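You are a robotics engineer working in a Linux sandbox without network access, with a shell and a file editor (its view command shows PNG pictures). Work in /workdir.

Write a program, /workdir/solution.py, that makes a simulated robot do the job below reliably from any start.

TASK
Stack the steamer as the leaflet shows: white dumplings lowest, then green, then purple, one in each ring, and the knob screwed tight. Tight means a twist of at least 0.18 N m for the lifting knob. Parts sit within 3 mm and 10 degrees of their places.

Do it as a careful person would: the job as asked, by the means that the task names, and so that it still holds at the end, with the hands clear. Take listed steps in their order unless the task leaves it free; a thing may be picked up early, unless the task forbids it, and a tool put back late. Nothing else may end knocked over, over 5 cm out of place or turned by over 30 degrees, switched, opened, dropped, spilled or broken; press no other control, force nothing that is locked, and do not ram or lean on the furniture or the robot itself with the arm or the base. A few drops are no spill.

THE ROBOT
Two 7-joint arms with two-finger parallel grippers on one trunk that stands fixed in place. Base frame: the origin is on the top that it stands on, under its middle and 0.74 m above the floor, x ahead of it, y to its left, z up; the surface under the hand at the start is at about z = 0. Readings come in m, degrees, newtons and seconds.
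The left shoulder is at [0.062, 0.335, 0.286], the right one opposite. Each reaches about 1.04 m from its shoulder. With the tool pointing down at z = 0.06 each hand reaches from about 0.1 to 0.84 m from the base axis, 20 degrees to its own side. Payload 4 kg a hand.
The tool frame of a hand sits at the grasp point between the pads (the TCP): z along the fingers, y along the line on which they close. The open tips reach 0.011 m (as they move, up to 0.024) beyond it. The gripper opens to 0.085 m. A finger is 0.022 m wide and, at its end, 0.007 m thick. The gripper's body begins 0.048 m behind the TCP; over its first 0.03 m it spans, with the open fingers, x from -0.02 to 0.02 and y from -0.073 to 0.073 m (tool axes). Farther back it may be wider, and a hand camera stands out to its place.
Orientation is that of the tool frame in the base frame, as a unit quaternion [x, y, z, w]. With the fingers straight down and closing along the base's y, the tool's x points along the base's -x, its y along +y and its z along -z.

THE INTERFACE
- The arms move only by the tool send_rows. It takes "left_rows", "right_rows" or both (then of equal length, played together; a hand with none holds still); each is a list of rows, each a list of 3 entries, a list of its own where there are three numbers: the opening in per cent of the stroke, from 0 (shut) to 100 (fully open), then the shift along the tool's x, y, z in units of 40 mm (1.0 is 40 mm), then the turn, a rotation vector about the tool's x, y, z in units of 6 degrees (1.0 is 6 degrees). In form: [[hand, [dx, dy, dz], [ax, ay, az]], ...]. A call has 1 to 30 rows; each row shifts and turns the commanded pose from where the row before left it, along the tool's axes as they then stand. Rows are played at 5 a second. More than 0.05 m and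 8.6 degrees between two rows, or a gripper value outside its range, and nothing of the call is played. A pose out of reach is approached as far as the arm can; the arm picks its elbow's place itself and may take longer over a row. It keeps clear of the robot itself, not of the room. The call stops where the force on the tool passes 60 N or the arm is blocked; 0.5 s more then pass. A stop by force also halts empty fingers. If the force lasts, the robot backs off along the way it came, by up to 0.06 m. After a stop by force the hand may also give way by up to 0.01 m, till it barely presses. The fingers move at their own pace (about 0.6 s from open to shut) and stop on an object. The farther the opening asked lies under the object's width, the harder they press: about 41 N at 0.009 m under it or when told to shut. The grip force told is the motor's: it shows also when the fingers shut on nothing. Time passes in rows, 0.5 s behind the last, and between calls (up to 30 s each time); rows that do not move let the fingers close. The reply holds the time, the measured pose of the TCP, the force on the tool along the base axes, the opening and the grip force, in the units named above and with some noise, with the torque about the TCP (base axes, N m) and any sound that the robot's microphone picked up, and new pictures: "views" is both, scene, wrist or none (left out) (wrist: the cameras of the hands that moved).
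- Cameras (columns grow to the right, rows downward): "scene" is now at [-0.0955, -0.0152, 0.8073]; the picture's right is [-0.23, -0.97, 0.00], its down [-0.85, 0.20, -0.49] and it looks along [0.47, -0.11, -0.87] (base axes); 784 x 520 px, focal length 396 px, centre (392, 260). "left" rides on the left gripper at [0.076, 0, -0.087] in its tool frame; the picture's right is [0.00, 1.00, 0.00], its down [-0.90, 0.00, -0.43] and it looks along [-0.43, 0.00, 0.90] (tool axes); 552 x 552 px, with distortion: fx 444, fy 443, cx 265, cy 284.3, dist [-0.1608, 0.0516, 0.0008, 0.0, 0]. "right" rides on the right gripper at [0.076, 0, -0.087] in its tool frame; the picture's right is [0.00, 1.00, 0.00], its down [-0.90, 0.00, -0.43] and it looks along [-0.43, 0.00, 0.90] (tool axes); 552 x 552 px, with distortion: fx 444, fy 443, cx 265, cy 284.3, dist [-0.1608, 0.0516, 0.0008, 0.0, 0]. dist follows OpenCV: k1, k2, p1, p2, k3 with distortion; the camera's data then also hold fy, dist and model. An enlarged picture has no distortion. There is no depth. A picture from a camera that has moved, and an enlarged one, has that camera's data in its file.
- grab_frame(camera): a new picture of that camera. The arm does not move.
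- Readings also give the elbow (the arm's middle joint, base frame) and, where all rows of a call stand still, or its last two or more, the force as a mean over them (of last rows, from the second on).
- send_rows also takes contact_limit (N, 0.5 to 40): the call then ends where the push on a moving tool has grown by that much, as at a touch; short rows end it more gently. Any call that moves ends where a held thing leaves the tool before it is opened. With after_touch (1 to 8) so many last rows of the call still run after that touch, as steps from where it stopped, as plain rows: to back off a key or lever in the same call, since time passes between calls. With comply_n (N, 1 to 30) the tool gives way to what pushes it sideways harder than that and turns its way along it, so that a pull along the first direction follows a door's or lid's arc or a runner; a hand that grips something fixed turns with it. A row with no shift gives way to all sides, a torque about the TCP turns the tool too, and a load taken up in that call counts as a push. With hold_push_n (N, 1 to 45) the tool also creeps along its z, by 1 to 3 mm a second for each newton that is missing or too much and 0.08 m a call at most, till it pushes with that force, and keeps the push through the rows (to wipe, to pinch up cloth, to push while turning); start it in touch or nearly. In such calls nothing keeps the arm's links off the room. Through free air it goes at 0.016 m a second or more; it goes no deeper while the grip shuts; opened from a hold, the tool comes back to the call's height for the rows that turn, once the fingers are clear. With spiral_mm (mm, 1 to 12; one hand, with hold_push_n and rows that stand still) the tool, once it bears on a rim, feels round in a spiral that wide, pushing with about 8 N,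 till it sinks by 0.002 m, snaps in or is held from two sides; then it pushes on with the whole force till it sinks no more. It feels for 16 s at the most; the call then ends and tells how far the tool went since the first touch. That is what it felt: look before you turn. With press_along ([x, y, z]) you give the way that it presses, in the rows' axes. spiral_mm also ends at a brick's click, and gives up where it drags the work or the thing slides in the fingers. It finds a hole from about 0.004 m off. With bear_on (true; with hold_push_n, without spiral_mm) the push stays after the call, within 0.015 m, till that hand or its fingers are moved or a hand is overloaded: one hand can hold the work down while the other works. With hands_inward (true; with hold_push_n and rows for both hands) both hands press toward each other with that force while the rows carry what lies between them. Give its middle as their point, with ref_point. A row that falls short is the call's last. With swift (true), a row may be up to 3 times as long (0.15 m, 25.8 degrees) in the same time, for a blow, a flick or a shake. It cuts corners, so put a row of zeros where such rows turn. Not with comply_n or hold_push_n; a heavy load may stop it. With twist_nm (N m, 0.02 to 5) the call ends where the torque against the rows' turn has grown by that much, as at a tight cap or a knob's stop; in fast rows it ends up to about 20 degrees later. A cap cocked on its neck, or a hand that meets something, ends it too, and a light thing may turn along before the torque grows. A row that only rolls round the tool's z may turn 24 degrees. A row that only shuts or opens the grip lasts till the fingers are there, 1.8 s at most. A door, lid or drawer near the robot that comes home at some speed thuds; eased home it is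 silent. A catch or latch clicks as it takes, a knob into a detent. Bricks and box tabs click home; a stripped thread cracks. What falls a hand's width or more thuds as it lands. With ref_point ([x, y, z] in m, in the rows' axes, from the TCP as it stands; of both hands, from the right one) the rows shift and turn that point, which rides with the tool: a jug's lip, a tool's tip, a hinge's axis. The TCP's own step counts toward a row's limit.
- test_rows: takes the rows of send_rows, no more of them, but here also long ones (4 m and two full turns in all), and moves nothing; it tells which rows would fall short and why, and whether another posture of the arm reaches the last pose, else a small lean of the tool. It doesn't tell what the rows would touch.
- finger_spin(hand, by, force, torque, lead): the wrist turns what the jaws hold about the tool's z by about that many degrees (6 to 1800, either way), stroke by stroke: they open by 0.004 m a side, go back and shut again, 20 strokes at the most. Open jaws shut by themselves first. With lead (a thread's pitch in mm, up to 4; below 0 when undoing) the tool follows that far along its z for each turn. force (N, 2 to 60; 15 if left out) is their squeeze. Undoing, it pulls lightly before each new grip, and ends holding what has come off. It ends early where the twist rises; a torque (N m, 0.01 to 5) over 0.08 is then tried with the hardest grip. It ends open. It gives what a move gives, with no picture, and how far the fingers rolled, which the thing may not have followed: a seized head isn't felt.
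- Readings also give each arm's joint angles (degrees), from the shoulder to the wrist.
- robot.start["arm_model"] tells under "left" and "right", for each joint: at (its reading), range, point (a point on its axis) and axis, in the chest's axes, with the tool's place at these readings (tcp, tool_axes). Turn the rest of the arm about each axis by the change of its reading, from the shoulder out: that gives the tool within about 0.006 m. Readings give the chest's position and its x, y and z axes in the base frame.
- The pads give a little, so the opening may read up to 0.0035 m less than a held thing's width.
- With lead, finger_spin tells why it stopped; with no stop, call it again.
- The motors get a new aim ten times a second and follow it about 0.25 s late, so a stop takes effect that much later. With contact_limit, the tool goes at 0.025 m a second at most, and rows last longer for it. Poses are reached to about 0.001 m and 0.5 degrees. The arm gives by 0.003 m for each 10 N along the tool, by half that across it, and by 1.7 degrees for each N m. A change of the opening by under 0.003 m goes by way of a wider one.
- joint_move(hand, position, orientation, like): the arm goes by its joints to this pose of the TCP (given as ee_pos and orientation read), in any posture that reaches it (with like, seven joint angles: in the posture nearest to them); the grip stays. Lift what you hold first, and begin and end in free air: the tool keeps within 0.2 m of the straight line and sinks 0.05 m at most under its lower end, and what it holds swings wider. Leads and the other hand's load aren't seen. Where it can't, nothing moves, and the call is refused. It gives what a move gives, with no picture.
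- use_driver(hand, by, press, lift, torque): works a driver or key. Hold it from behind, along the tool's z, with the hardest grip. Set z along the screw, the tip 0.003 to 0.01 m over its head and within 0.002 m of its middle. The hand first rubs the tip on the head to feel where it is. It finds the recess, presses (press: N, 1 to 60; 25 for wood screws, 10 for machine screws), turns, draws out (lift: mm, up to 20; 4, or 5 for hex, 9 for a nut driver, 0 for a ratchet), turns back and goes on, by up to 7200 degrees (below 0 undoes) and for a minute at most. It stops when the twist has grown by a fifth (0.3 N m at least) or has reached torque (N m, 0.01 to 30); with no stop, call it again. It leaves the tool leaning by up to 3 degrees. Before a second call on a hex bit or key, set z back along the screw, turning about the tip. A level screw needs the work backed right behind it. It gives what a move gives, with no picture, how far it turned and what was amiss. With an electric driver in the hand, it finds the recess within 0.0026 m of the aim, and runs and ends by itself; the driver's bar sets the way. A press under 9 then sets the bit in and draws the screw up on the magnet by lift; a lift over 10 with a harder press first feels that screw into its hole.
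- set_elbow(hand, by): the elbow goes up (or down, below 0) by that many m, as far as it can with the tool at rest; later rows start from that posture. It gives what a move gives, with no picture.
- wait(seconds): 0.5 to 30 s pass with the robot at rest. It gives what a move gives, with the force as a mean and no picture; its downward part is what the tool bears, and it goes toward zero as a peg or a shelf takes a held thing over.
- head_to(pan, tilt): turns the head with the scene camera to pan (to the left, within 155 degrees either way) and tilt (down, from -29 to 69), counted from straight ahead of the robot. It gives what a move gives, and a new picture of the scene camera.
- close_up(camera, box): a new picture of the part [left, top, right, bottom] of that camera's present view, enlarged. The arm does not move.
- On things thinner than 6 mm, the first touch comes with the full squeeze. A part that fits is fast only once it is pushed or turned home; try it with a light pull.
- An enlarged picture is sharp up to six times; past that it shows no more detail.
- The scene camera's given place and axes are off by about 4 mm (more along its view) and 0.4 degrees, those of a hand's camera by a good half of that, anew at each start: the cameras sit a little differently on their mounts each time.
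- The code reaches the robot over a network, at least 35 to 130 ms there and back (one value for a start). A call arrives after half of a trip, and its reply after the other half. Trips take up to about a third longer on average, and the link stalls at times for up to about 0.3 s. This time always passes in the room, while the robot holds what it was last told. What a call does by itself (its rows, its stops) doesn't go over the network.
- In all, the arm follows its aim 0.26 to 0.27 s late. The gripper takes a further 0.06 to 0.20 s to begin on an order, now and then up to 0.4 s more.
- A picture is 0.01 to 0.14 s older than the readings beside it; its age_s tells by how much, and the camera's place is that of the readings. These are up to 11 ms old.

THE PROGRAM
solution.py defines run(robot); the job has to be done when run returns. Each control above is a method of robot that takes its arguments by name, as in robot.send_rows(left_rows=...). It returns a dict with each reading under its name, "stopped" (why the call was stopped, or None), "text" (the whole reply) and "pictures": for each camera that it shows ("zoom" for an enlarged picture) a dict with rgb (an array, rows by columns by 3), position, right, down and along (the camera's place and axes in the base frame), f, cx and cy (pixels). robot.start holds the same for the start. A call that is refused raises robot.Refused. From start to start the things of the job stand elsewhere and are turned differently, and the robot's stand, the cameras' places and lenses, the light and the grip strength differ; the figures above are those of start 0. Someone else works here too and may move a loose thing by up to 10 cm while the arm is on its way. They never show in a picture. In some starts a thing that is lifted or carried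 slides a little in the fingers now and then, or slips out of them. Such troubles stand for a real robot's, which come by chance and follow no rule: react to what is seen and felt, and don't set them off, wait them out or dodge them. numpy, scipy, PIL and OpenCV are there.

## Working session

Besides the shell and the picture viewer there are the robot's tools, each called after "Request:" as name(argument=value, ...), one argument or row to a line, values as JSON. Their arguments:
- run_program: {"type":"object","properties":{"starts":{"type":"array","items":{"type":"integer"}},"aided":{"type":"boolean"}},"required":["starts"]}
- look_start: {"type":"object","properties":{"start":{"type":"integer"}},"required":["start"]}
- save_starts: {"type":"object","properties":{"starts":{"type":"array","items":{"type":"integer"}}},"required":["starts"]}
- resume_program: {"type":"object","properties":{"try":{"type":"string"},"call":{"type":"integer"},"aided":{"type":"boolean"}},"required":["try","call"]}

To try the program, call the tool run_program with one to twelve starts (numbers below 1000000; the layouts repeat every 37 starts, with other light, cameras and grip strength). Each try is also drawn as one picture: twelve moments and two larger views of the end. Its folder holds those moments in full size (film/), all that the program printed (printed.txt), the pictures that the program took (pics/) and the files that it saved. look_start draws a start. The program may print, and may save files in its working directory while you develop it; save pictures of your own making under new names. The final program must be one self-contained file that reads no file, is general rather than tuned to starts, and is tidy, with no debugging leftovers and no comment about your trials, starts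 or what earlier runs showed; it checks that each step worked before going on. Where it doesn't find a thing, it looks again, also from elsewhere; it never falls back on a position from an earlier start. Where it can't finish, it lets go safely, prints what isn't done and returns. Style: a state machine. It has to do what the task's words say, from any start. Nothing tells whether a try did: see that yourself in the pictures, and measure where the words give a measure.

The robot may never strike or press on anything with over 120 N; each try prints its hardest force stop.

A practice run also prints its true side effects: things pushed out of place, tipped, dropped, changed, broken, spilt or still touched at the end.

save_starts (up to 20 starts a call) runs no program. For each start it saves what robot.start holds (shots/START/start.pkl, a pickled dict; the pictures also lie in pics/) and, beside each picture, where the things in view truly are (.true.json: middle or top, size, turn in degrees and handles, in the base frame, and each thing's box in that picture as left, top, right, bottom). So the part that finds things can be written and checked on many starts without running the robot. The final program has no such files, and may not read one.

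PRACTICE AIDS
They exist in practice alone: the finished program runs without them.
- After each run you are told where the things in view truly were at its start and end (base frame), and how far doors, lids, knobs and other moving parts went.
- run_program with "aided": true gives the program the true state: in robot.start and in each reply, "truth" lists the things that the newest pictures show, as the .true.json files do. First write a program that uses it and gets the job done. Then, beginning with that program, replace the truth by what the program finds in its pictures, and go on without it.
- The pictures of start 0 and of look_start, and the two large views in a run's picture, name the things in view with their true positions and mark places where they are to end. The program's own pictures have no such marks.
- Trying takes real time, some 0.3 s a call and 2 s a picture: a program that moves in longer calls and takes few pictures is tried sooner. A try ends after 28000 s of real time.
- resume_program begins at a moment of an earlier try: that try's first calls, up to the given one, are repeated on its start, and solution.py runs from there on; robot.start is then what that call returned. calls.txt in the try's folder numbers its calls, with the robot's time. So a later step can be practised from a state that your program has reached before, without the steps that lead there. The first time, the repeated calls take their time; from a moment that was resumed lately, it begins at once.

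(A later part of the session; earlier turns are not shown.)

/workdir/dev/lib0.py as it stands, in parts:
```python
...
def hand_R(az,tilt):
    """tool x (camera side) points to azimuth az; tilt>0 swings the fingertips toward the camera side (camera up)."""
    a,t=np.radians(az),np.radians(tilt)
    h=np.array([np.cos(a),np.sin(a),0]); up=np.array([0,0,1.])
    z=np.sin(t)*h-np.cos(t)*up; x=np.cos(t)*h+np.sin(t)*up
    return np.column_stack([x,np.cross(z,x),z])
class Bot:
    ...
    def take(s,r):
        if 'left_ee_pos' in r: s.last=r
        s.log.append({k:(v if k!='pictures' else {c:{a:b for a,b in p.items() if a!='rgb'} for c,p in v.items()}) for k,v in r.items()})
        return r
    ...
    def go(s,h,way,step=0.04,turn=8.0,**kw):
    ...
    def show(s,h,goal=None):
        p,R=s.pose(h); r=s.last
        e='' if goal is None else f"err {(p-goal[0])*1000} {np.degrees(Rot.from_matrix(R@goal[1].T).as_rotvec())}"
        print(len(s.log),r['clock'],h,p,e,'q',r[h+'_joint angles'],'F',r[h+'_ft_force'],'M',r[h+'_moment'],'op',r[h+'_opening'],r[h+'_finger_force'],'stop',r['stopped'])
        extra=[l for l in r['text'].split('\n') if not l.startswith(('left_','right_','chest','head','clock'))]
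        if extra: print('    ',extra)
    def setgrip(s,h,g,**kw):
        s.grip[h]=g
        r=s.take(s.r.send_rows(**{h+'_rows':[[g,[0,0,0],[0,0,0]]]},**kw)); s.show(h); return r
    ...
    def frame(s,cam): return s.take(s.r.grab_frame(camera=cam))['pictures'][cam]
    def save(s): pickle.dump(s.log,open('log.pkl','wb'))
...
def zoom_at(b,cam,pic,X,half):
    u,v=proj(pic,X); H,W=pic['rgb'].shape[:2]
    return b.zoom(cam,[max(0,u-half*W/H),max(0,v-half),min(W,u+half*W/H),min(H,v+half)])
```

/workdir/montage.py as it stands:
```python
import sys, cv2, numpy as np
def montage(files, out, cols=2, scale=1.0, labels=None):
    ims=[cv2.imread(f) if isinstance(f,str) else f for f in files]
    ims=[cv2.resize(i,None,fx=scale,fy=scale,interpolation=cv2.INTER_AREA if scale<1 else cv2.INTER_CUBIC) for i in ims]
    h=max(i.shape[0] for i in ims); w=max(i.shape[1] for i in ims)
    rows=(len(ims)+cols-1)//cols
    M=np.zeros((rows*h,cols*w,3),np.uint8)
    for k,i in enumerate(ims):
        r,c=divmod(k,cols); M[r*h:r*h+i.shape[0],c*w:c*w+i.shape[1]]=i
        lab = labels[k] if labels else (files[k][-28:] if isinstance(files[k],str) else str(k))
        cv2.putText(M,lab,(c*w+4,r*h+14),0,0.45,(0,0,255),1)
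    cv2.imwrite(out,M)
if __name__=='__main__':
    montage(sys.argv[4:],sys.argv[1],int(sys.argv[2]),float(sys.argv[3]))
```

Request:
run_program(
  starts=[12],
  aided=true,
)

```text
start 12: the program ran to its end; ended at 19 s after 14 calls; force stops 0; side effects: none; picture: runs/004_start12/film.png
truly, at the start (base frame, m): steamer stand middle [0.344, -0.016, 0.093], turned -85.0 degrees; steaming plate middle [0.466, 0.362, 0.013], turned -70.0 degrees; white dumpling middle [0.178, -0.147, 0.015], turned -92.0 degrees; white dumpling middle [0.411, -0.145, 0.019], turned -120.0 degrees; white dumpling middle [0.522, -0.445, 0.015], turned -126.0 degrees; white dumpling middle [0.612, -0.299, 0.015], turned 94.0 degrees; spacer sleeve middle [0.479, 0.018, 0.016], turned -175.0 degrees; steaming plate middle [0.466, 0.196, 0.013], turned -35.0 degrees; green dumpling middle [0.175, 0.011, 0.015], turned 162.0 degrees; green dumpling middle [0.522, -0.076, 0.015], turned 38.0 degrees; green dumpling middle [0.218, -0.4, 0.015], turned 139.0 degrees; green dumpling middle [0.534, -0.016, 0.015], turned -92.0 degrees; spacer sleeve middle [0.143, -0.055, 0.016], turned -155.0 degrees; steaming plate middle [0.3, 0.362, 0.013], turned -90.0 degrees; purple dumpling middle [0.486, -0.303, 0.019], turned 21.0 degrees; purple dumpling middle [0.326, -0.144, 0.019], turned 29.0 degrees
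truly, at the end (base frame, m): steamer stand middle [0.344, -0.016, 0.093], turned -85.0 degrees; steaming plate middle [0.466, 0.362, 0.013], turned -70.0 degrees; white dumpling middle [0.178, -0.147, 0.015], turned -92.0 degrees; white dumpling middle [0.411, -0.145, 0.019], turned -120.0 degrees; white dumpling middle [0.522, -0.445, 0.015], turned -126.0 degrees; white dumpling middle [0.612, -0.299, 0.015], turned 94.0 degrees; spacer sleeve middle [0.479, 0.018, 0.016], turned -175.0 degrees; steaming plate middle [0.466, 0.196, 0.013], turned -35.0 degrees; green dumpling middle [0.175, 0.011, 0.015], turned 162.0 degrees; green dumpling middle [0.522, -0.076, 0.015], turned 38.0 degrees; green dumpling middle [0.218, -0.4, 0.015], turned 139.0 degrees; green dumpling middle [0.534, -0.016, 0.015], turned -92.0 degrees; spacer sleeve middle [0.143, -0.055, 0.016], turned -155.0 degrees; steaming plate middle [0.3, 0.362, 0.013], turned -90.0 degrees; purple dumpling middle [0.486, -0.303, 0.019], turned 21.0 degrees; purple dumpling middle [0.326, -0.144, 0.019], turned 29.0 degrees
1 2.0 left [0.33   0.12   0.2986] err [ 0.   0.  -1.4] [-0.2292 -0.2292  0.    ] q [23.5, 6.3, -15.8, 101.8, 1.8, 71.9, 140.2] F [-0.5, 0.1, 0.4] M [0.03, -0.01, -0.02] op 0.0852 0.1 stop None
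     ["left joints allow a turn about the tool's z of: [30.0, -320.0]"]
4 6.4 left [0.3301 0.1201 0.301 ] err [0.1 0.1 1. ] [-0.081   0.081   0.1621] q [28.8, 6.1, -9.7, 101.4, 0.9, 72.6, 51.1] F [-0.5, 1.0, -0.3] M [-0.02, -0.02, 0.0] op 0.0852 0.2 stop None
     ["left joints allow a turn about the tool's z of: [120.0, -230.0]"]
6 8.7 left [0.3296 0.1203 0.3001] err [-0.4  0.3  0.1] [-0.1587 -0.2155  0.1122] q [0.9, 7.1, 11.6, 129.0, -59.2, 73.0, 135.0] F [0.5, 0.5, -0.2] M [0.01, -0.02, 0.02] op 0.0852 0.0 stop None
     ["left joints allow a turn about the tool's z of: [40.0, -310.0]"]
8 10.2 left [0.3295 0.1202 0.2998]  q [0.9, 7.2, 11.6, 129.0, -59.2, 73.0, 134.9] F [0.0, -0.5, -0.2] M [-0.01, -0.01, -0.06] op 0.0213 0.1 stop None
     ["left joints allow a turn about the tool's z of: [40.0, -310.0]"]
10 12.3 left [0.3295 0.1203 0.3   ] err [-0.5  0.3  0. ] [  0.0783  -0.0816 -60.7657] q [-24.5, -10.6, -15.9, 145.0, -77.4, 54.6, 123.8] F [0.6, -0.5, 0.7] M [0.02, 0.0, 0.02] op 0.0213 0.0 stop None
     ['left hand out of reach, approached as far as the arm can: row 5 (row 5: joint 4 at its end (1 is at the shoulder); short by 0.0 m and 7.0 degrees)', "left joints allow a turn about the tool's z of: [50.0, -300.0]"]
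11 17.2 right [ 0.2887 -0.1694  0.3305] err [  8.7 -19.4  50.5] [-107.7384  -47.4983   30.4933] q [87.6, 59.3, 138.4, 107.0, -39.9, 117.4, -175.5] F [0.4, -0.5, 0.2] M [-0.02, 0.01, 0.02] op 0.0852 0.0 stop None
     ['right hand out of reach, approached as far as the arm can: row 10 (row 10: joint 6, 7 at its end (1 is at the shoulder); short by 0.023 m and 3.0 degrees)', "right joints allow a turn about the tool's z of: [0.0, -360.0]"]
13 18.8 left [0.3295 0.1202 0.2999]  q [-24.4, -10.6, -15.9, 145.0, -77.4, 54.5, 123.8] F [-0.3, 0.5, 0.2] M [-0.02, 0.03, 0.01] op 0.0849 0.0 stop None
     ["left joints allow a turn about the tool's z of: [50.0, -300.0]"]
```

```bash
cd /workdir; ls runs/004_start12/ runs/004_start12/pics/*.png; python3 montage.py tmp/m1.png 2 1 runs/004_start12/pics/00{3,5,7,9}_zoom.png runs/004_start12/pics/01{0,1}_scene.png
```

```text
runs/004_start12/pics/000_left.png
runs/004_start12/pics/000_right.png
runs/004_start12/pics/000_scene.png
runs/004_start12/pics/002_scene.png
runs/004_start12/pics/003_zoom.png
runs/004_start12/pics/005_zoom.png
runs/004_start12/pics/008_zoom.png
runs/004_start12/pics/010_zoom.png
runs/004_start12/pics/011_left.png
runs/004_start12/pics/011_scene.png
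runs/004_start12/pics/012_right.png
runs/004_start12/pics/012_scene.png
runs/004_start12/pics/013_zoom.png
runs/004_start12/pics/015_zoom.png

runs/004_start12/:
calls.txt
film
film.png
log.pkl
pics
printed.txt
solution.py[ WARN:0@0.033] global loadsave.cpp:275 findDecoder imread_('runs/004_start12/pics/007_zoom.png'): can't open/read file: check file path/integrity
[ WARN:0@0.033] global loadsave.cpp:275 findDecoder imread_('runs/004_start12/pics/009_zoom.png'): can't open/read file: check file path/integrity
[ WARN:0@0.033] global loadsave.cpp:275 findDecoder imread_('runs/004_start12/pics/010_scene.png'): can't open/read file: check file path/integrity
Traceback (most recent call last):
  File "/workdir/montage.py", line 14, in <module>
    montage(sys.argv[4:],sys.argv[1],int(sys.argv[2]),float(sys.argv[3]))
    ~~~~~~~^^^^^^^^^^^^^^^^^^^^^^^^^^^^^^^^^^^^^^^^^^^^^^^^^^^^^^^^^^^^^^
  File "/workdir/montage.py", line 4, in montage
    ims=[cv2.resize(i,None,fx=scale,fy=scale,interpolation=cv2.INTER_AREA if scale<1 else cv2.INTER_CUBIC) for i in ims]
         ~~~~~~~~~~^^^^^^^^^^^^^^^^^^^^^^^^^^^^^^^^^^^^^^^^^^^^^^^^^^^^^^^^^^^^^^^^^^^^^^^^^^^^^^^^^^^^^^^
cv2.error: OpenCV(4.12.0) /io/opencv/modules/imgproc/src/resize.cpp:4208: error: (-215:Assertion failed) !ssize.empty() in function 'resize'
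```

View /workdir/tmp/m1.png

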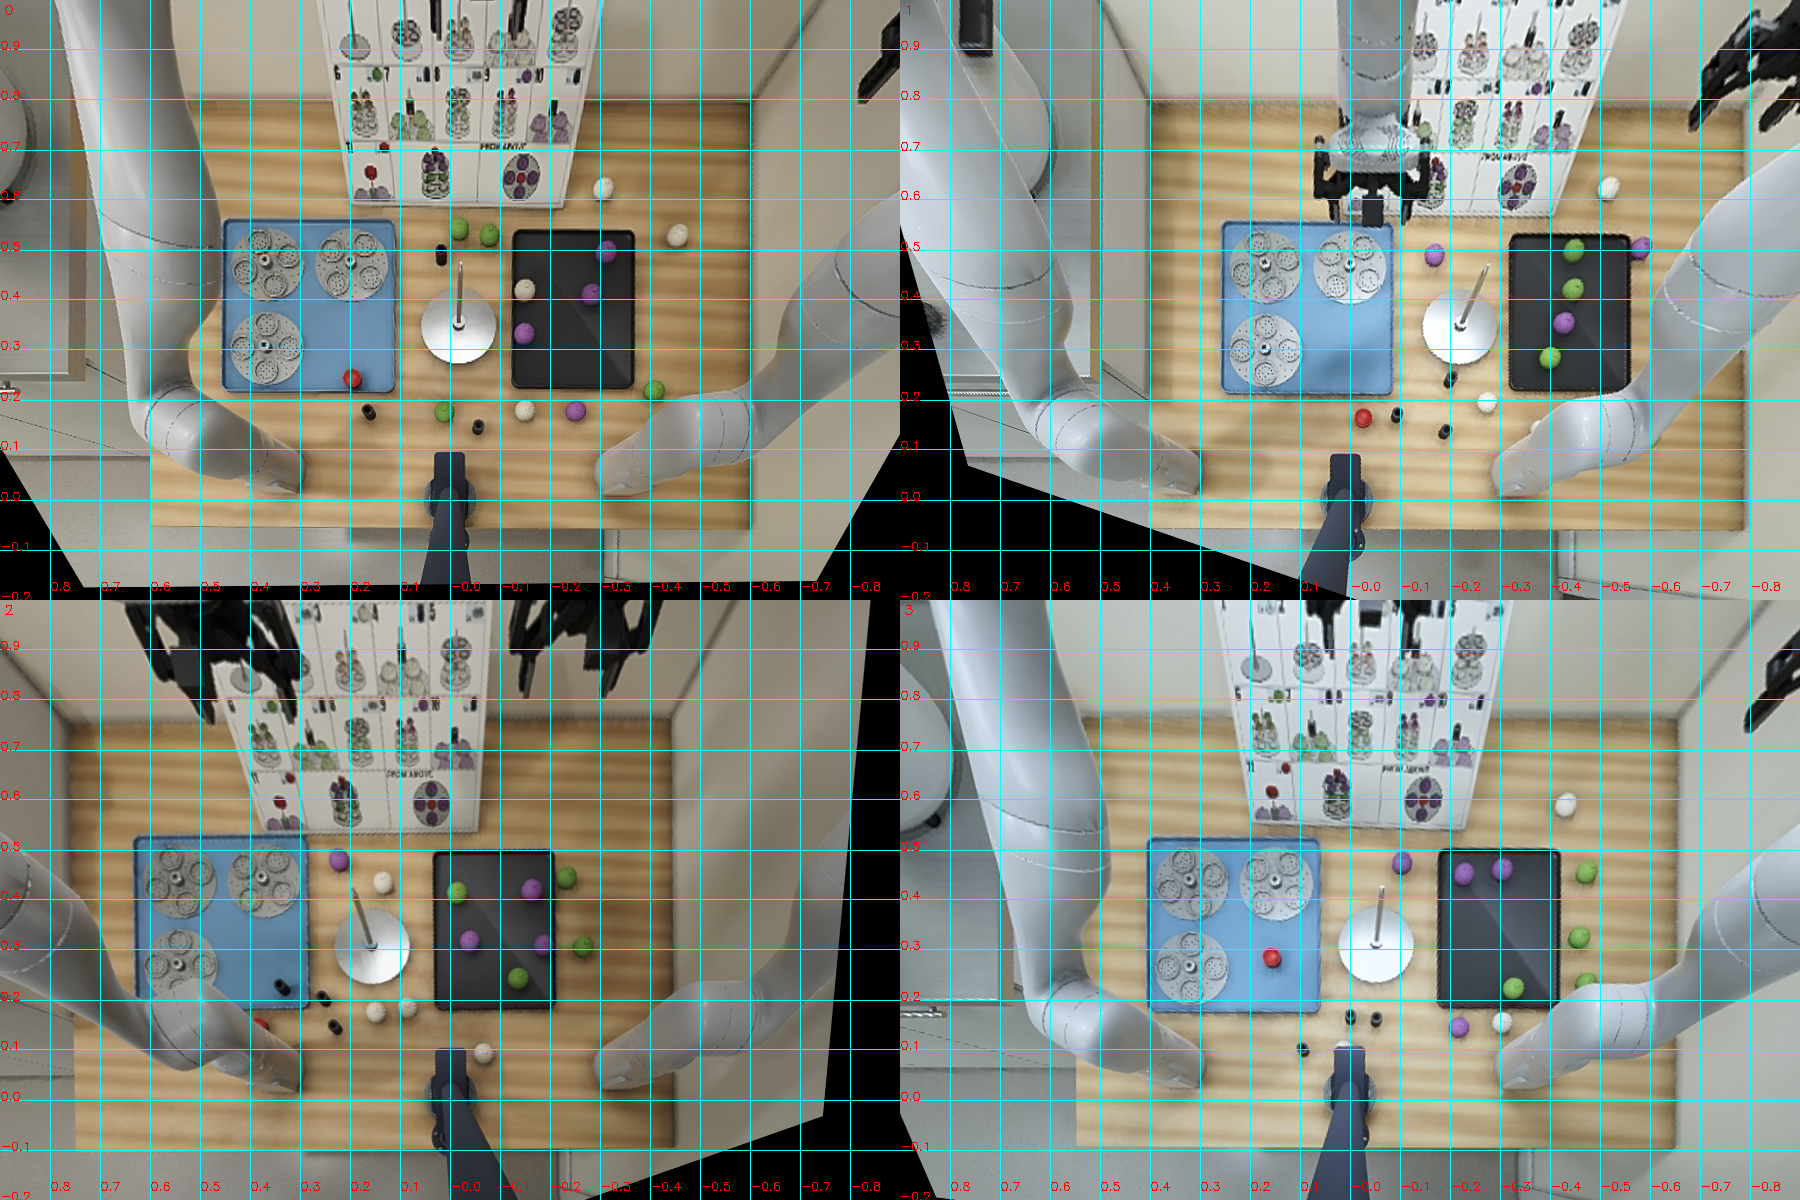

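```bash
cd /workdir; rm tmp/m1.png; python3 montage.py tmp/m1.png 2 1 runs/004_start12/pics/{003,005,008,010}_zoom.png runs/004_start12/pics/01{1,2}_scene.png
```

```text
(no output)
```

View /workdir/tmp/m1.png

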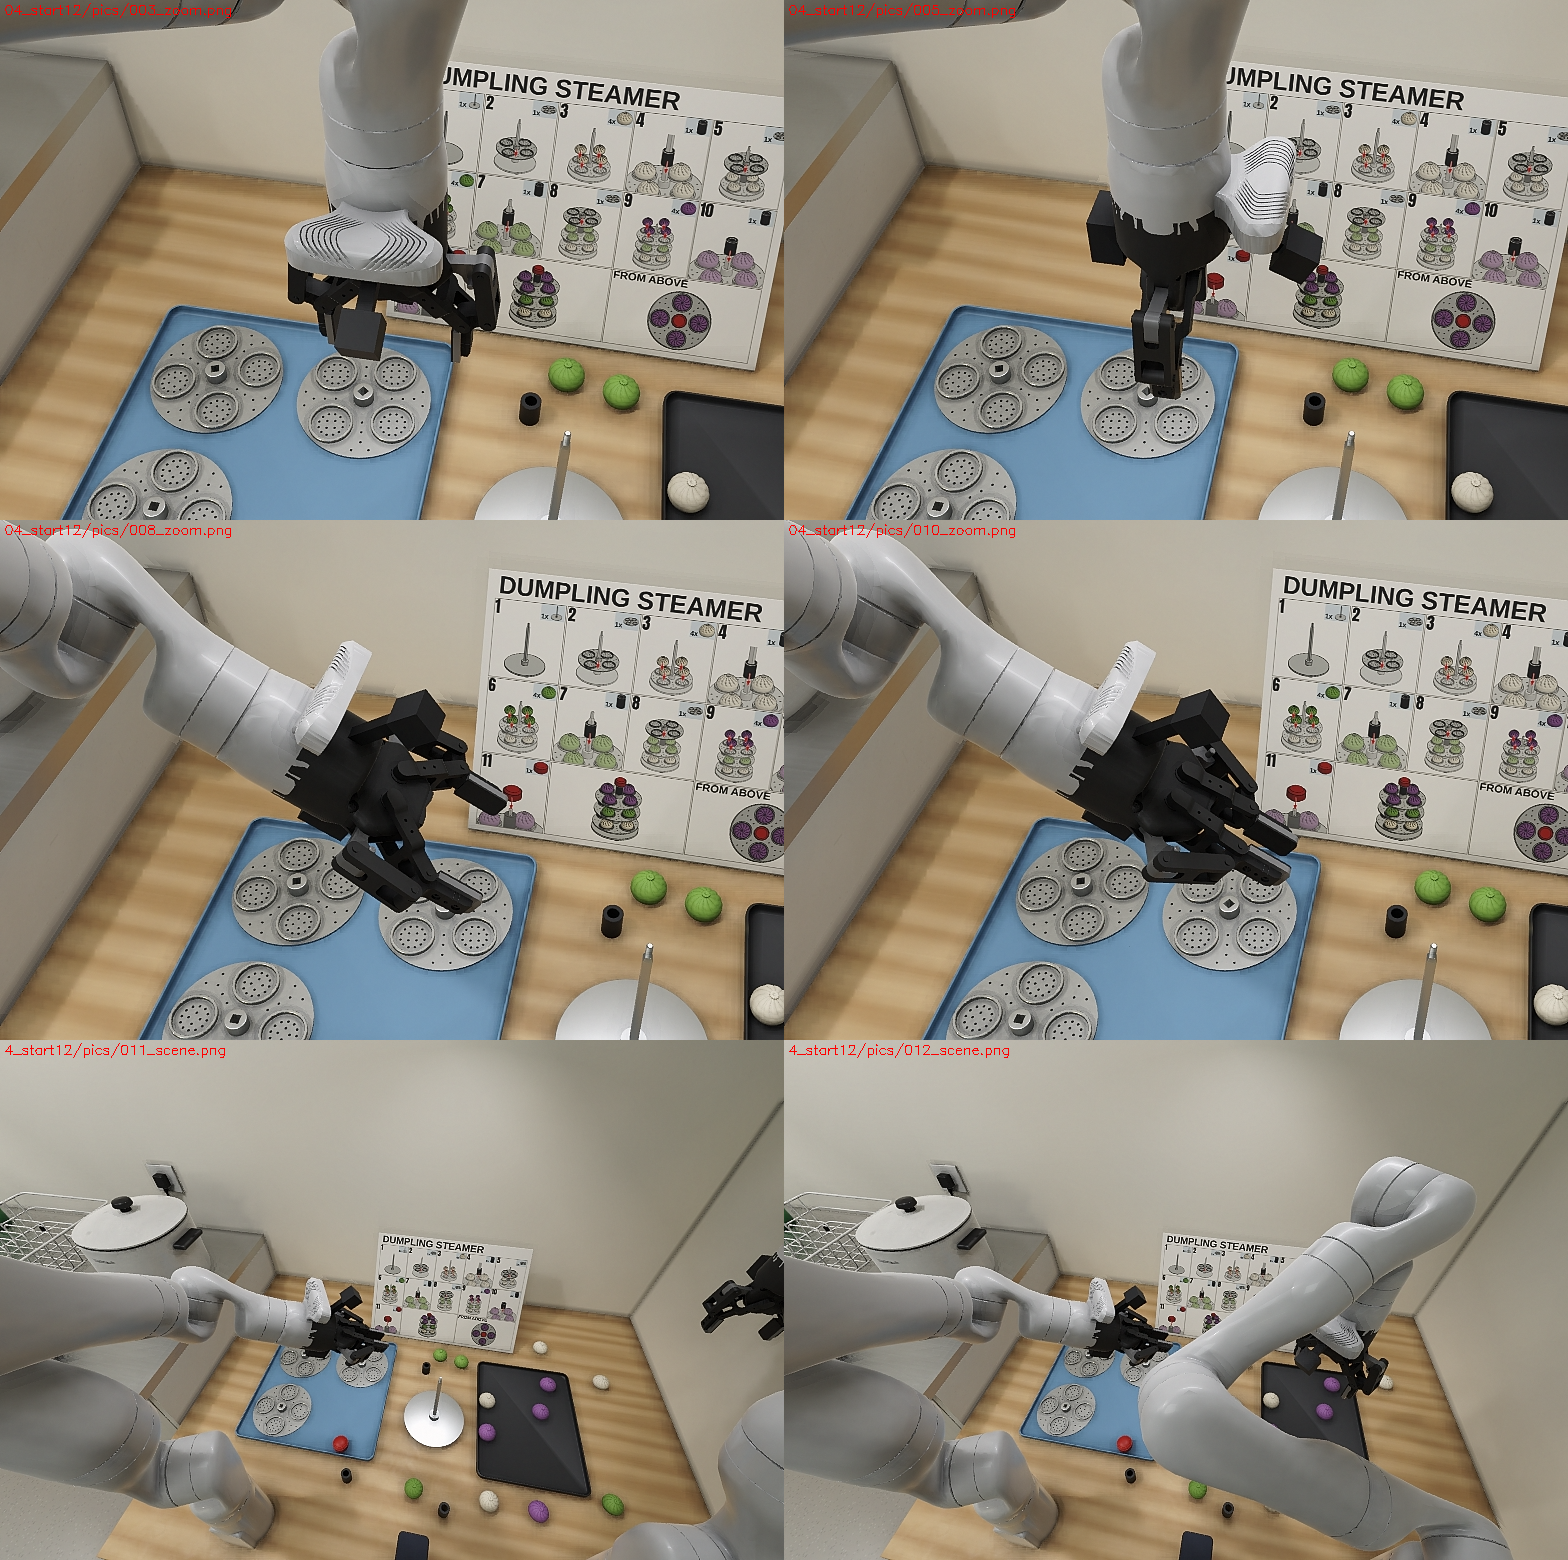

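```bash
cd /workdir; cat > dev/kin0.py <<'E'
def skew_rot(axis,ang):
    K=np.array([[0,-axis[2],axis[1]],[axis[2],0,-axis[0]],[-axis[1],axis[0],0]])
    return np.eye(3)+np.sin(ang)[:,None,None]*K+(1-np.cos(ang))[:,None,None]*(K@K)
class Kin:
    def __init__(s,start,h):
        m=start['arm_model'][h]; c=np.array(start['chest position'])
        s.at=np.radians(m['at']); s.lim=np.radians(m['range'])
        s.pt=np.array(m['point'])+c; s.ax=np.array(m['axis']); s.ax/=np.linalg.norm(s.ax,axis=1)[:,None]
        s.tcp=np.array(m['tcp'])+c; s.R0=Rot.from_matrix(np.array(m['tool_axes']).T).as_matrix()
    def fk(s,q):
        q=np.atleast_2d(q); n=len(q); R=np.tile(np.eye(3),(n,1,1)); t=np.zeros((n,3)); P=[];A=[]
        for j in range(7):
            p=R@s.pt[j]+t; P.append(p); A.append(R@s.ax[j])
            R=R@skew_rot(s.ax[j],q[:,j]-s.at[j]); t=p-R@s.pt[j]
        return R@s.tcp+t,R@s.R0,np.stack(P,1),np.stack(A,1)
    def ik(s,p,R,q0,it=40):
        q=np.array(np.atleast_2d(q0),float)
        for i in range(it):
            x,Q,P,A=s.fk(q)
            e=np.concatenate([p-x,0.3*Rot.from_matrix(R@Q.transpose(0,2,1)).as_rotvec()],1)
            J=np.concatenate([np.cross(A,x[:,None]-P),0.3*A],2).transpose(0,2,1)
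            dq=(J.transpose(0,2,1)@np.linalg.solve(J@J.transpose(0,2,1)+1e-4*np.eye(6),e[...,None]))[...,0]
            q+=dq/np.maximum(1,np.abs(dq).max(1)/0.4)[:,None]
        q=(q+np.pi)%(2*np.pi)-np.pi
        return q,np.linalg.norm(e,axis=1)
    def best(s,p,R,near=None):
        rng=np.random.default_rng(0)
        q0=rng.uniform(s.lim[:,0],s.lim[:,1],(300,7))
        q,e=s.ik(np.array(p),R,q0)
        m=np.minimum(q-s.lim[:,0],s.lim[:,1]-q).min(1)
        ok=(e<1e-3)&(m>np.radians(8))
        if not ok.any(): return None
        q=q[ok]; el=s.fk(q)[2][:,3,2]
        cost=-el*10+(np.abs(q-near).sum(1)*0.3 if near is not None else 0)-np.minimum(m[ok],0.4)*2
        return q[np.argmin(cost)]
def jmove(b,h,p,R,show=True):
    K=Kin(b.r.start,h); q=K.best(p,R,np.radians(b.last[h+'_joint angles']))
    if q is None: print('no IK',p); return None
    try:
        r=b.take(b.r.joint_move(hand=h,position=list(map(float,p)),orientation=Rot.from_matrix(R).as_quat().tolist(),like=np.degrees(q).tolist()))
    except b.r.Refused as e:
        print('refused',e); return None
    print('like',np.degrees(q).round(1)); b.show(h,(np.array(p),R)); return r
E
python3 - <<'E'
exec(open('dev/lib0.py').read()); exec(open('dev/kin0.py').read())
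st=pickle.load(open('shots/12/start.pkl','rb')); log=pickle.load(open('runs/004_start12/log.pkl','rb'))
for h in ('left','right'):
    K=Kin(st,h)
    for r in log:
        if h+'_ee_pos' not in r: continue
        x,Q,P,A=K.fk(np.radians(r[h+'_joint angles']))
        print(h,(x[0]-r[h+'_ee_pos'])*1000,np.degrees(Rot.from_matrix(Q[0]@Rot.from_quat(r[h+'_orientation']).as_matrix().T).as_rotvec()),(P[0,3]-r[h+'_elbow'])*1000)
    x,Q,P,A=K.fk(np.zeros(7)); print(x,Q,P,A)
print(log[0].keys()); print(log[8].keys())
E
```

```text
left [-0.1956  0.1249 -0.1524] [0.0774 0.0324 0.0413] [-4.0579 -0.7663  0.9244]
left [-0.1093  0.1246  0.1375] [-0.0592 -0.0197  0.0497] [-0.5332 -0.833  -3.5347]
left [-0.134   0.1329 -0.223 ] [-0.0379  0.0239  0.0251] [ 1.6196 -1.3291  2.2073]
left [-0.3431 -0.174   0.4014] [-0.021  -0.0781 -0.1411] [-0.5217 -2.402  -1.009 ]
left [-0.2178 -0.0744  0.2255] [-0.0198 -0.0396 -0.009 ] [ 0.2066 -2.4134 -1.1027]
left [-0.0172  0.145   0.0573] [-0.0026  0.1115  0.0429] [ 0.4968  3.2318 -2.8064]
left [-0.6998 -0.3615 -0.2424] [0.0634 0.0581 0.0023] [ 1.4486  2.2615 -0.8064]
left [-0.0759  0.1446 -0.0884] [ 0.0635 -0.0174 -0.0501] [ 2.0486  0.0615 -1.0064]
[[0.06   0.3289 1.3303]] [[[-1.      0.0001 -0.    ]
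  [-0.0001 -1.      0.0002]
  [-0.      0.0002  1.    ]]] [[[0.0599 0.3301 0.1574]
  [0.0599 0.3355 0.2857]
  [0.0599 0.3418 0.4962]
  [0.0599 0.3355 0.7065]
  [0.0599 0.3291 0.9149]
  [0.0599 0.329  1.0208]
  [0.0599 0.3288 1.1882]]] [[[ 0.      0.     -1.    ]
  [-0.      1.      0.    ]
  [ 0.0001  0.0001  1.    ]
  [-0.      1.     -0.    ]
  [ 0.      0.      1.    ]
  [-0.0001  1.     -0.0001]
  [-0.      0.0002  1.    ]]]
right [-0.3246 -0.6522 -0.4065] [-0.0184  0.0803 -0.0544] [ 1.036  -3.6213 -1.6155]
right [-0.1344 -0.038   0.0787] [-0.0058 -0.0189 -0.0545] [ 0.9208 -0.6198 -1.0245]
right [ 0.1926 -0.3688  0.0794] [-0.067  -0.098  -0.0545] [ 0.9208 -0.6198 -1.0245]
right [ 0.2926 -0.3688  0.0794] [-0.067  -0.098  -0.0545] [ 0.9208 -0.6198 -1.0245]
right [ 0.1926 -0.3688  0.0794] [-0.067  -0.098  -0.0545] [ 0.9208 -0.6198 -1.0245]
right [ 0.2926 -0.3688  0.0794] [-0.067  -0.098  -0.0545] [ 0.9208 -0.6198 -1.0245]
right [-0.1379  0.3578 -0.3216] [ 0.082  -0.0235  0.0171] [-0.1639 -0.5993  2.0401]
right [ 0.0131  0.3726 -0.1179] [ 0.0122 -0.0329 -0.0426] [-0.8861 -2.8607 -1.6642]
[[ 0.0599 -0.3285  1.3304]] [[[-1.     -0.0001 -0.0001]
  [ 0.0001 -1.      0.0001]
  [-0.0001  0.0001  1.    ]]] [[[ 0.0599 -0.3299  0.1574]
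  [ 0.0599 -0.3352  0.2857]
  [ 0.0599 -0.3416  0.4961]
  [ 0.0599 -0.3352  0.7065]
  [ 0.0599 -0.3289  0.9149]
  [ 0.06   -0.3286  1.0209]
  [ 0.06   -0.3285  1.1883]]] [[[ 0.      0.      1.    ]
  [-0.      1.      0.    ]
  [-0.      0.0001 -1.    ]
  [ 0.0001  1.     -0.    ]
  [ 0.     -0.0001 -1.    ]
  [ 0.      1.     -0.0001]
  [ 0.0001 -0.0001 -1.    ]]]
dict_keys(['stopped', 'text', 'clock', 'left_ee_pos', 'left_orientation', 'left_ft_force', 'left_moment', 'left_opening', 'left_finger_force', 'left_joint angles', 'left_elbow', 'right_ee_pos', 'right_orientation', 'right_ft_force', 'right_moment', 'right_opening', 'right_finger_force', 'right_joint angles', 'right_elbow', "left joints allow a turn about the tool's z of", 'chest position', 'chest axes', 'head pan, tilt', 'truth', 'pictures'])
dict_keys(['stopped', 'text', '2.60 times; it has an f, cx and cy of its own', 'truth', 'pictures'])
```

```bash
cd /workdir; cat >> dev/kin0.py <<'E'
CAM=np.array([0.076,0,-0.087])
def view_pose(target,az,tilt,dist):
    R=hand_R(az,tilt); along=R@np.array([-0.431,0,0.902])
    return np.array(target)-dist*along-R@CAM,R
E
cat > dev/e2.py <<'E'
def run(robot):
    b=Bot(robot)
    P=np.array([0.45,0.20,0.33])
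    jmove(b,'left',P,hand_R(180,0))
    jmove(b,'right',*view_pose(P+[-0.02,0,0.09],90,115,0.33))
    b.frame('right')
    b.setgrip('left',25)
    b.frame('right')
    b.go('left',[(P,hand_R(270,0))])
    b.frame('right')
    b.setgrip('left',50); b.frame('right')
    b.setgrip('left',100); b.frame('right')
    # post
    jmove(b,'left',[0.4,0.4,0.35],hand_R(180,0))
    jmove(b,'right',*view_pose([0,0,0.25],140,100,0.5)); b.frame('right')
    jmove(b,'right',*view_pose([0,0,0.65],140,125,0.5)); b.frame('right')
    # stand from the side
    jmove(b,'right',*view_pose([0.344,-0.016,0.11],90,90,0.3)); p=b.frame('right')
    zoom_at(b,'right',p,[0.344,-0.016,0.175],46)
    zoom_at(b,'right',p,[0.344,-0.016,0.02],60)
    jmove(b,'right',[0.4,-0.35,0.35],hand_R(180,0))
    # plate from above and slanted
    jmove(b,'left',*view_pose([0.466,0.196,0.01],270,25.5,0.22)); p=b.frame('left')
    zoom_at(b,'left',p,[0.466,0.196,0.02],46)
    jmove(b,'left',*view_pose([0.466,0.196,0.01],270,70,0.22)); p=b.frame('left')
    zoom_at(b,'left',p,[0.466,0.196,0.02],80)
    jmove(b,'left',*view_pose([0.344,-0.016,0.186],270,25.5,0.16)); p=b.frame('left')
    zoom_at(b,'left',p,[0.344,-0.016,0.186],46)
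    jmove(b,'left',*view_pose([0.344,-0.016,0.186],300,55,0.16)); p=b.frame('left')
    zoom_at(b,'left',p,[0.344,-0.016,0.186],46)
    b.save()
E
cat dev/lib0.py dev/kin0.py dev/e2.py > solution.py
```

```text
(no output)
```

Request:
run_program(
  starts=[12],
)

```text
start 12: the program ran to its end; ended at 56 s after 32 calls; force stops 0; side effects: none; picture: runs/005_start12/film.png
truly, at the start (base frame, m): steamer stand middle [0.344, -0.016, 0.093], turned -85.0 degrees; steaming plate middle [0.466, 0.362, 0.013], turned -70.0 degrees; white dumpling middle [0.178, -0.147, 0.015], turned -92.0 degrees; white dumpling middle [0.411, -0.145, 0.019], turned -120.0 degrees; white dumpling middle [0.522, -0.445, 0.015], turned -126.0 degrees; white dumpling middle [0.612, -0.299, 0.015], turned 94.0 degrees; spacer sleeve middle [0.479, 0.018, 0.016], turned -175.0 degrees; steaming plate middle [0.466, 0.196, 0.013], turned -35.0 degrees; green dumpling middle [0.175, 0.011, 0.015], turned 162.0 degrees; green dumpling middle [0.522, -0.076, 0.015], turned 38.0 degrees; green dumpling middle [0.218, -0.4, 0.015], turned 139.0 degrees; green dumpling middle [0.534, -0.016, 0.015], turned -92.0 degrees; spacer sleeve middle [0.143, -0.055, 0.016], turned -155.0 degrees; steaming plate middle [0.3, 0.362, 0.013], turned -90.0 degrees; purple dumpling middle [0.486, -0.303, 0.019], turned 21.0 degrees; purple dumpling middle [0.326, -0.144, 0.019], turned 29.0 degrees
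truly, at the end (base frame, m): steamer stand middle [0.344, -0.016, 0.093], turned -85.0 degrees; steaming plate middle [0.466, 0.362, 0.013], turned -70.0 degrees; white dumpling middle [0.178, -0.147, 0.015], turned -92.0 degrees; white dumpling middle [0.411, -0.145, 0.019], turned -120.0 degrees; white dumpling middle [0.522, -0.445, 0.015], turned -126.0 degrees; white dumpling middle [0.612, -0.299, 0.015], turned 94.0 degrees; spacer sleeve middle [0.479, 0.018, 0.016], turned -175.0 degrees; steaming plate middle [0.466, 0.196, 0.013], turned -35.0 degrees; green dumpling middle [0.175, 0.011, 0.015], turned 162.0 degrees; green dumpling middle [0.522, -0.076, 0.015], turned 38.0 degrees; green dumpling middle [0.218, -0.4, 0.015], turned 139.0 degrees; green dumpling middle [0.534, -0.016, 0.015], turned -92.0 degrees; spacer sleeve middle [0.143, -0.055, 0.016], turned -155.0 degrees; steaming plate middle [0.3, 0.362, 0.013], turned -90.0 degrees; purple dumpling middle [0.486, -0.303, 0.019], turned 21.0 degrees; purple dumpling middle [0.326, -0.144, 0.019], turned 29.0 degrees
67.7] F [-0.7, 0.3, -0.3] M [0.02, 0.01, -0.01] op 0.0421 0.2 stop None
     ["left joints allow a turn about the tool's z of: [160.0, -250.0]"]
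9 10.5 left [0.45   0.1993 0.3301]  q [6.9, 14.9, -15.2, 85.4, 3.9, 80.3, 67.7] F [-0.1, 0.7, 0.4] M [0.01, -0.01, -0.01] op 0.0852 0.2 stop None
     ["left joints allow a turn about the tool's z of: [160.0, -250.0]"]
like [   7.2    4.6   21.    94.    -1.7   81.7 -166. ]
11 23.1 left [0.3997 0.4001 0.3499] err [-0.3  0.1 -0.1] [-0.1146  0.1146  0.    ] q [6.5, 4.7, 20.3, 93.9, -1.7, 81.9, -166.0] F [-0.2, 0.0, -0.4] M [-0.01, 0.02, 0.0] op 0.0852 0.1 stop None
refused it found no way there; nothing moved
refused it found no way there; nothing moved
like [ -19.6   64.4   16.7  124.6  -60.8   99.5 -165.9]
14 27.0 right [ 0.3446 -0.1995  0.1632] err [ 0.6  0.1 -0.1] [-0.2292  0.      0.    ] q [-18.8, 64.4, 17.6, 124.5, -61.0, 100.2, -165.8] F [-0.5, -0.3, 1.6] M [-0.02, -0.05, -0.01] op 0.0852 0.2 stop None
like [  68.6   18.8   96.2   96.   -18.7   86.3 -150.8]
18 32.0 right [ 0.4006 -0.3495  0.3498] err [ 0.6  0.5 -0.2] [-0.2292 -0.2292  0.    ] q [68.9, 19.7, 97.3, 96.2, -19.5, 86.4, -149.9] F [0.4, 1.0, -0.2] M [-0.06, -0.06, 0.0] op 0.0852 0.1 stop None
like [  1.4  30.8   8.  111.9 -41.1  48.4 126.5]
19 47.4 left [0.4658 0.2269 0.1185] err [-0.2    -0.0895 -0.1863] [ 0.1788  0.158  -0.0358] q [-0.5, 30.8, 5.4, 111.7, -39.3, 47.7, 124.7] F [-0.3, -0.3, -0.5] M [0.03, 0.01, 0.01] op 0.0852 0.0 stop None
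like [-41.7  65.7 -14.6  96.8 -44.5  71.8 156.3]
22 50.3 left [0.4651 0.2802 0.0759] err [ -0.9    -14.0825  10.1003] [ 2.6645  0.086  -2.1374] q [-39.0, 62.5, -14.6, 98.1, -44.1, 70.5, 154.6] F [0.2, -0.9, -0.7] M [0.02, -0.02, 0.0] op 0.0852 0.0 stop stopped (left hand): the arm was blocked (forearm on something outside); the commanded pose is now the measured one
     ['the left forearm leant on something, up to 56 N', 'hardest press of base, trunk or arm so far: 55 N', 'stops so far: 1', 'stopped (left hand): the arm was blocked (forearm on something outside); the commanded pose is now the measured one']
like [ 17.3  12.3 -18.  114.1 -25.8  42.2  73.1]
25 55.4 left [0.3439 0.0153 0.2345] err [-0.1     0.2689 -0.2054] [ 0.1788 -0.0358 -0.158 ] q [17.2, 12.4, -18.2, 114.0, -25.4, 42.3, 72.7] F [-0.1, -0.9, 0.0] M [0.02, 0.0, 0.01] op 0.0852 0.0 stop None
     ['the left forearm leant on something, up to 8 N', 'hardest press of base, trunk or arm so far: 55 N', 'stops so far: 1']
no IK [0.3185 0.0282 0.2131]
```

```bash
cd /workdir; head -12 runs/005_start12/printed.txt | cut -c1-220; ls runs/005_start12/pics/*.png | xargs -n1 basename | tr '\n' ' '; python3 montage.py tmp/m1.png 3 1 $(ls runs/005_start12/pics/*.png | tail -n +4 | head -12); python3 montage.py tmp/m2.png 3 1 $(ls runs/005_start12/pics/*.png | tail -n +16)
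```

```text
like [ -3.8  16.4 -29.9  85.2   8.2  80.6 153.6]
1 2.9 left [0.4498 0.1999 0.3305] err [-0.2 -0.1  0.5] [-0.1146  0.      0.1146] q [-4.1, 16.3, -30.1, 85.2, 8.2, 80.5, 153.5] F [0.9, 0.5, 0.2] M [-0.02, 0.0, 0.01] op 0.0852 0.1 stop None
refused it found no way there; nothing moved
3 4.5 left [0.45   0.1996 0.3302]  q [-4.0, 16.4, -30.1, 85.2, 8.2, 80.6, 153.5] F [0.4, 0.7, -0.2] M [-0.01, -0.04, 0.0] op 0.0214 0.1 stop None
     ["left joints allow a turn about the tool's z of: [70.0, -340.0]"]
5 7.6 left [0.45   0.1995 0.3302] err [ 0.  -0.5  0.2] [0.081  0.2429 0.081 ] q [6.9, 14.9, -15.1, 85.4, 3.9, 80.4, 67.7] F [0.1, 0.4, 0.3] M [0.04, -0.01, -0.03] op 0.0214 0.0 stop None
     ["left joints allow a turn about the tool's z of: [160.0, -250.0]"]
7 8.7 left [0.45   0.1993 0.3302]  q [6.9, 14.9, -15.2, 85.4, 3.9, 80.3, 67.7] F [-0.7, 0.3, -0.3] M [0.02, 0.01, -0.01] op 0.0421 0.2 stop None
     ["left joints allow a turn about the tool's z of: [160.0, -250.0]"]
9 10.5 left [0.45   0.1993 0.3301]  q [6.9, 14.9, -15.2, 85.4, 3.9, 80.3, 67.7] F [-0.1, 0.7, 0.4] M [0.01, -0.01, -0.01] op 0.0852 0.2 stop None
     ["left joints allow a turn about the tool's z of: [160.0, -250.0]"]
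like [   7.2    4.6   21.    94.    -1.7   81.7 -166. ]
000_left.png 000_right.png 000_scene.png 003_right.png 005_right.png 008_right.png 010_right.png 012_right.png 016_right.png 018_right.png 020_right.png 021_zoom.png 022_zoom.png 027_left.png 028_zoom.png 030_left.png 031_zoom.png 034_left.png 035_zoom.png 036_left.png 037_zoom.png 
```

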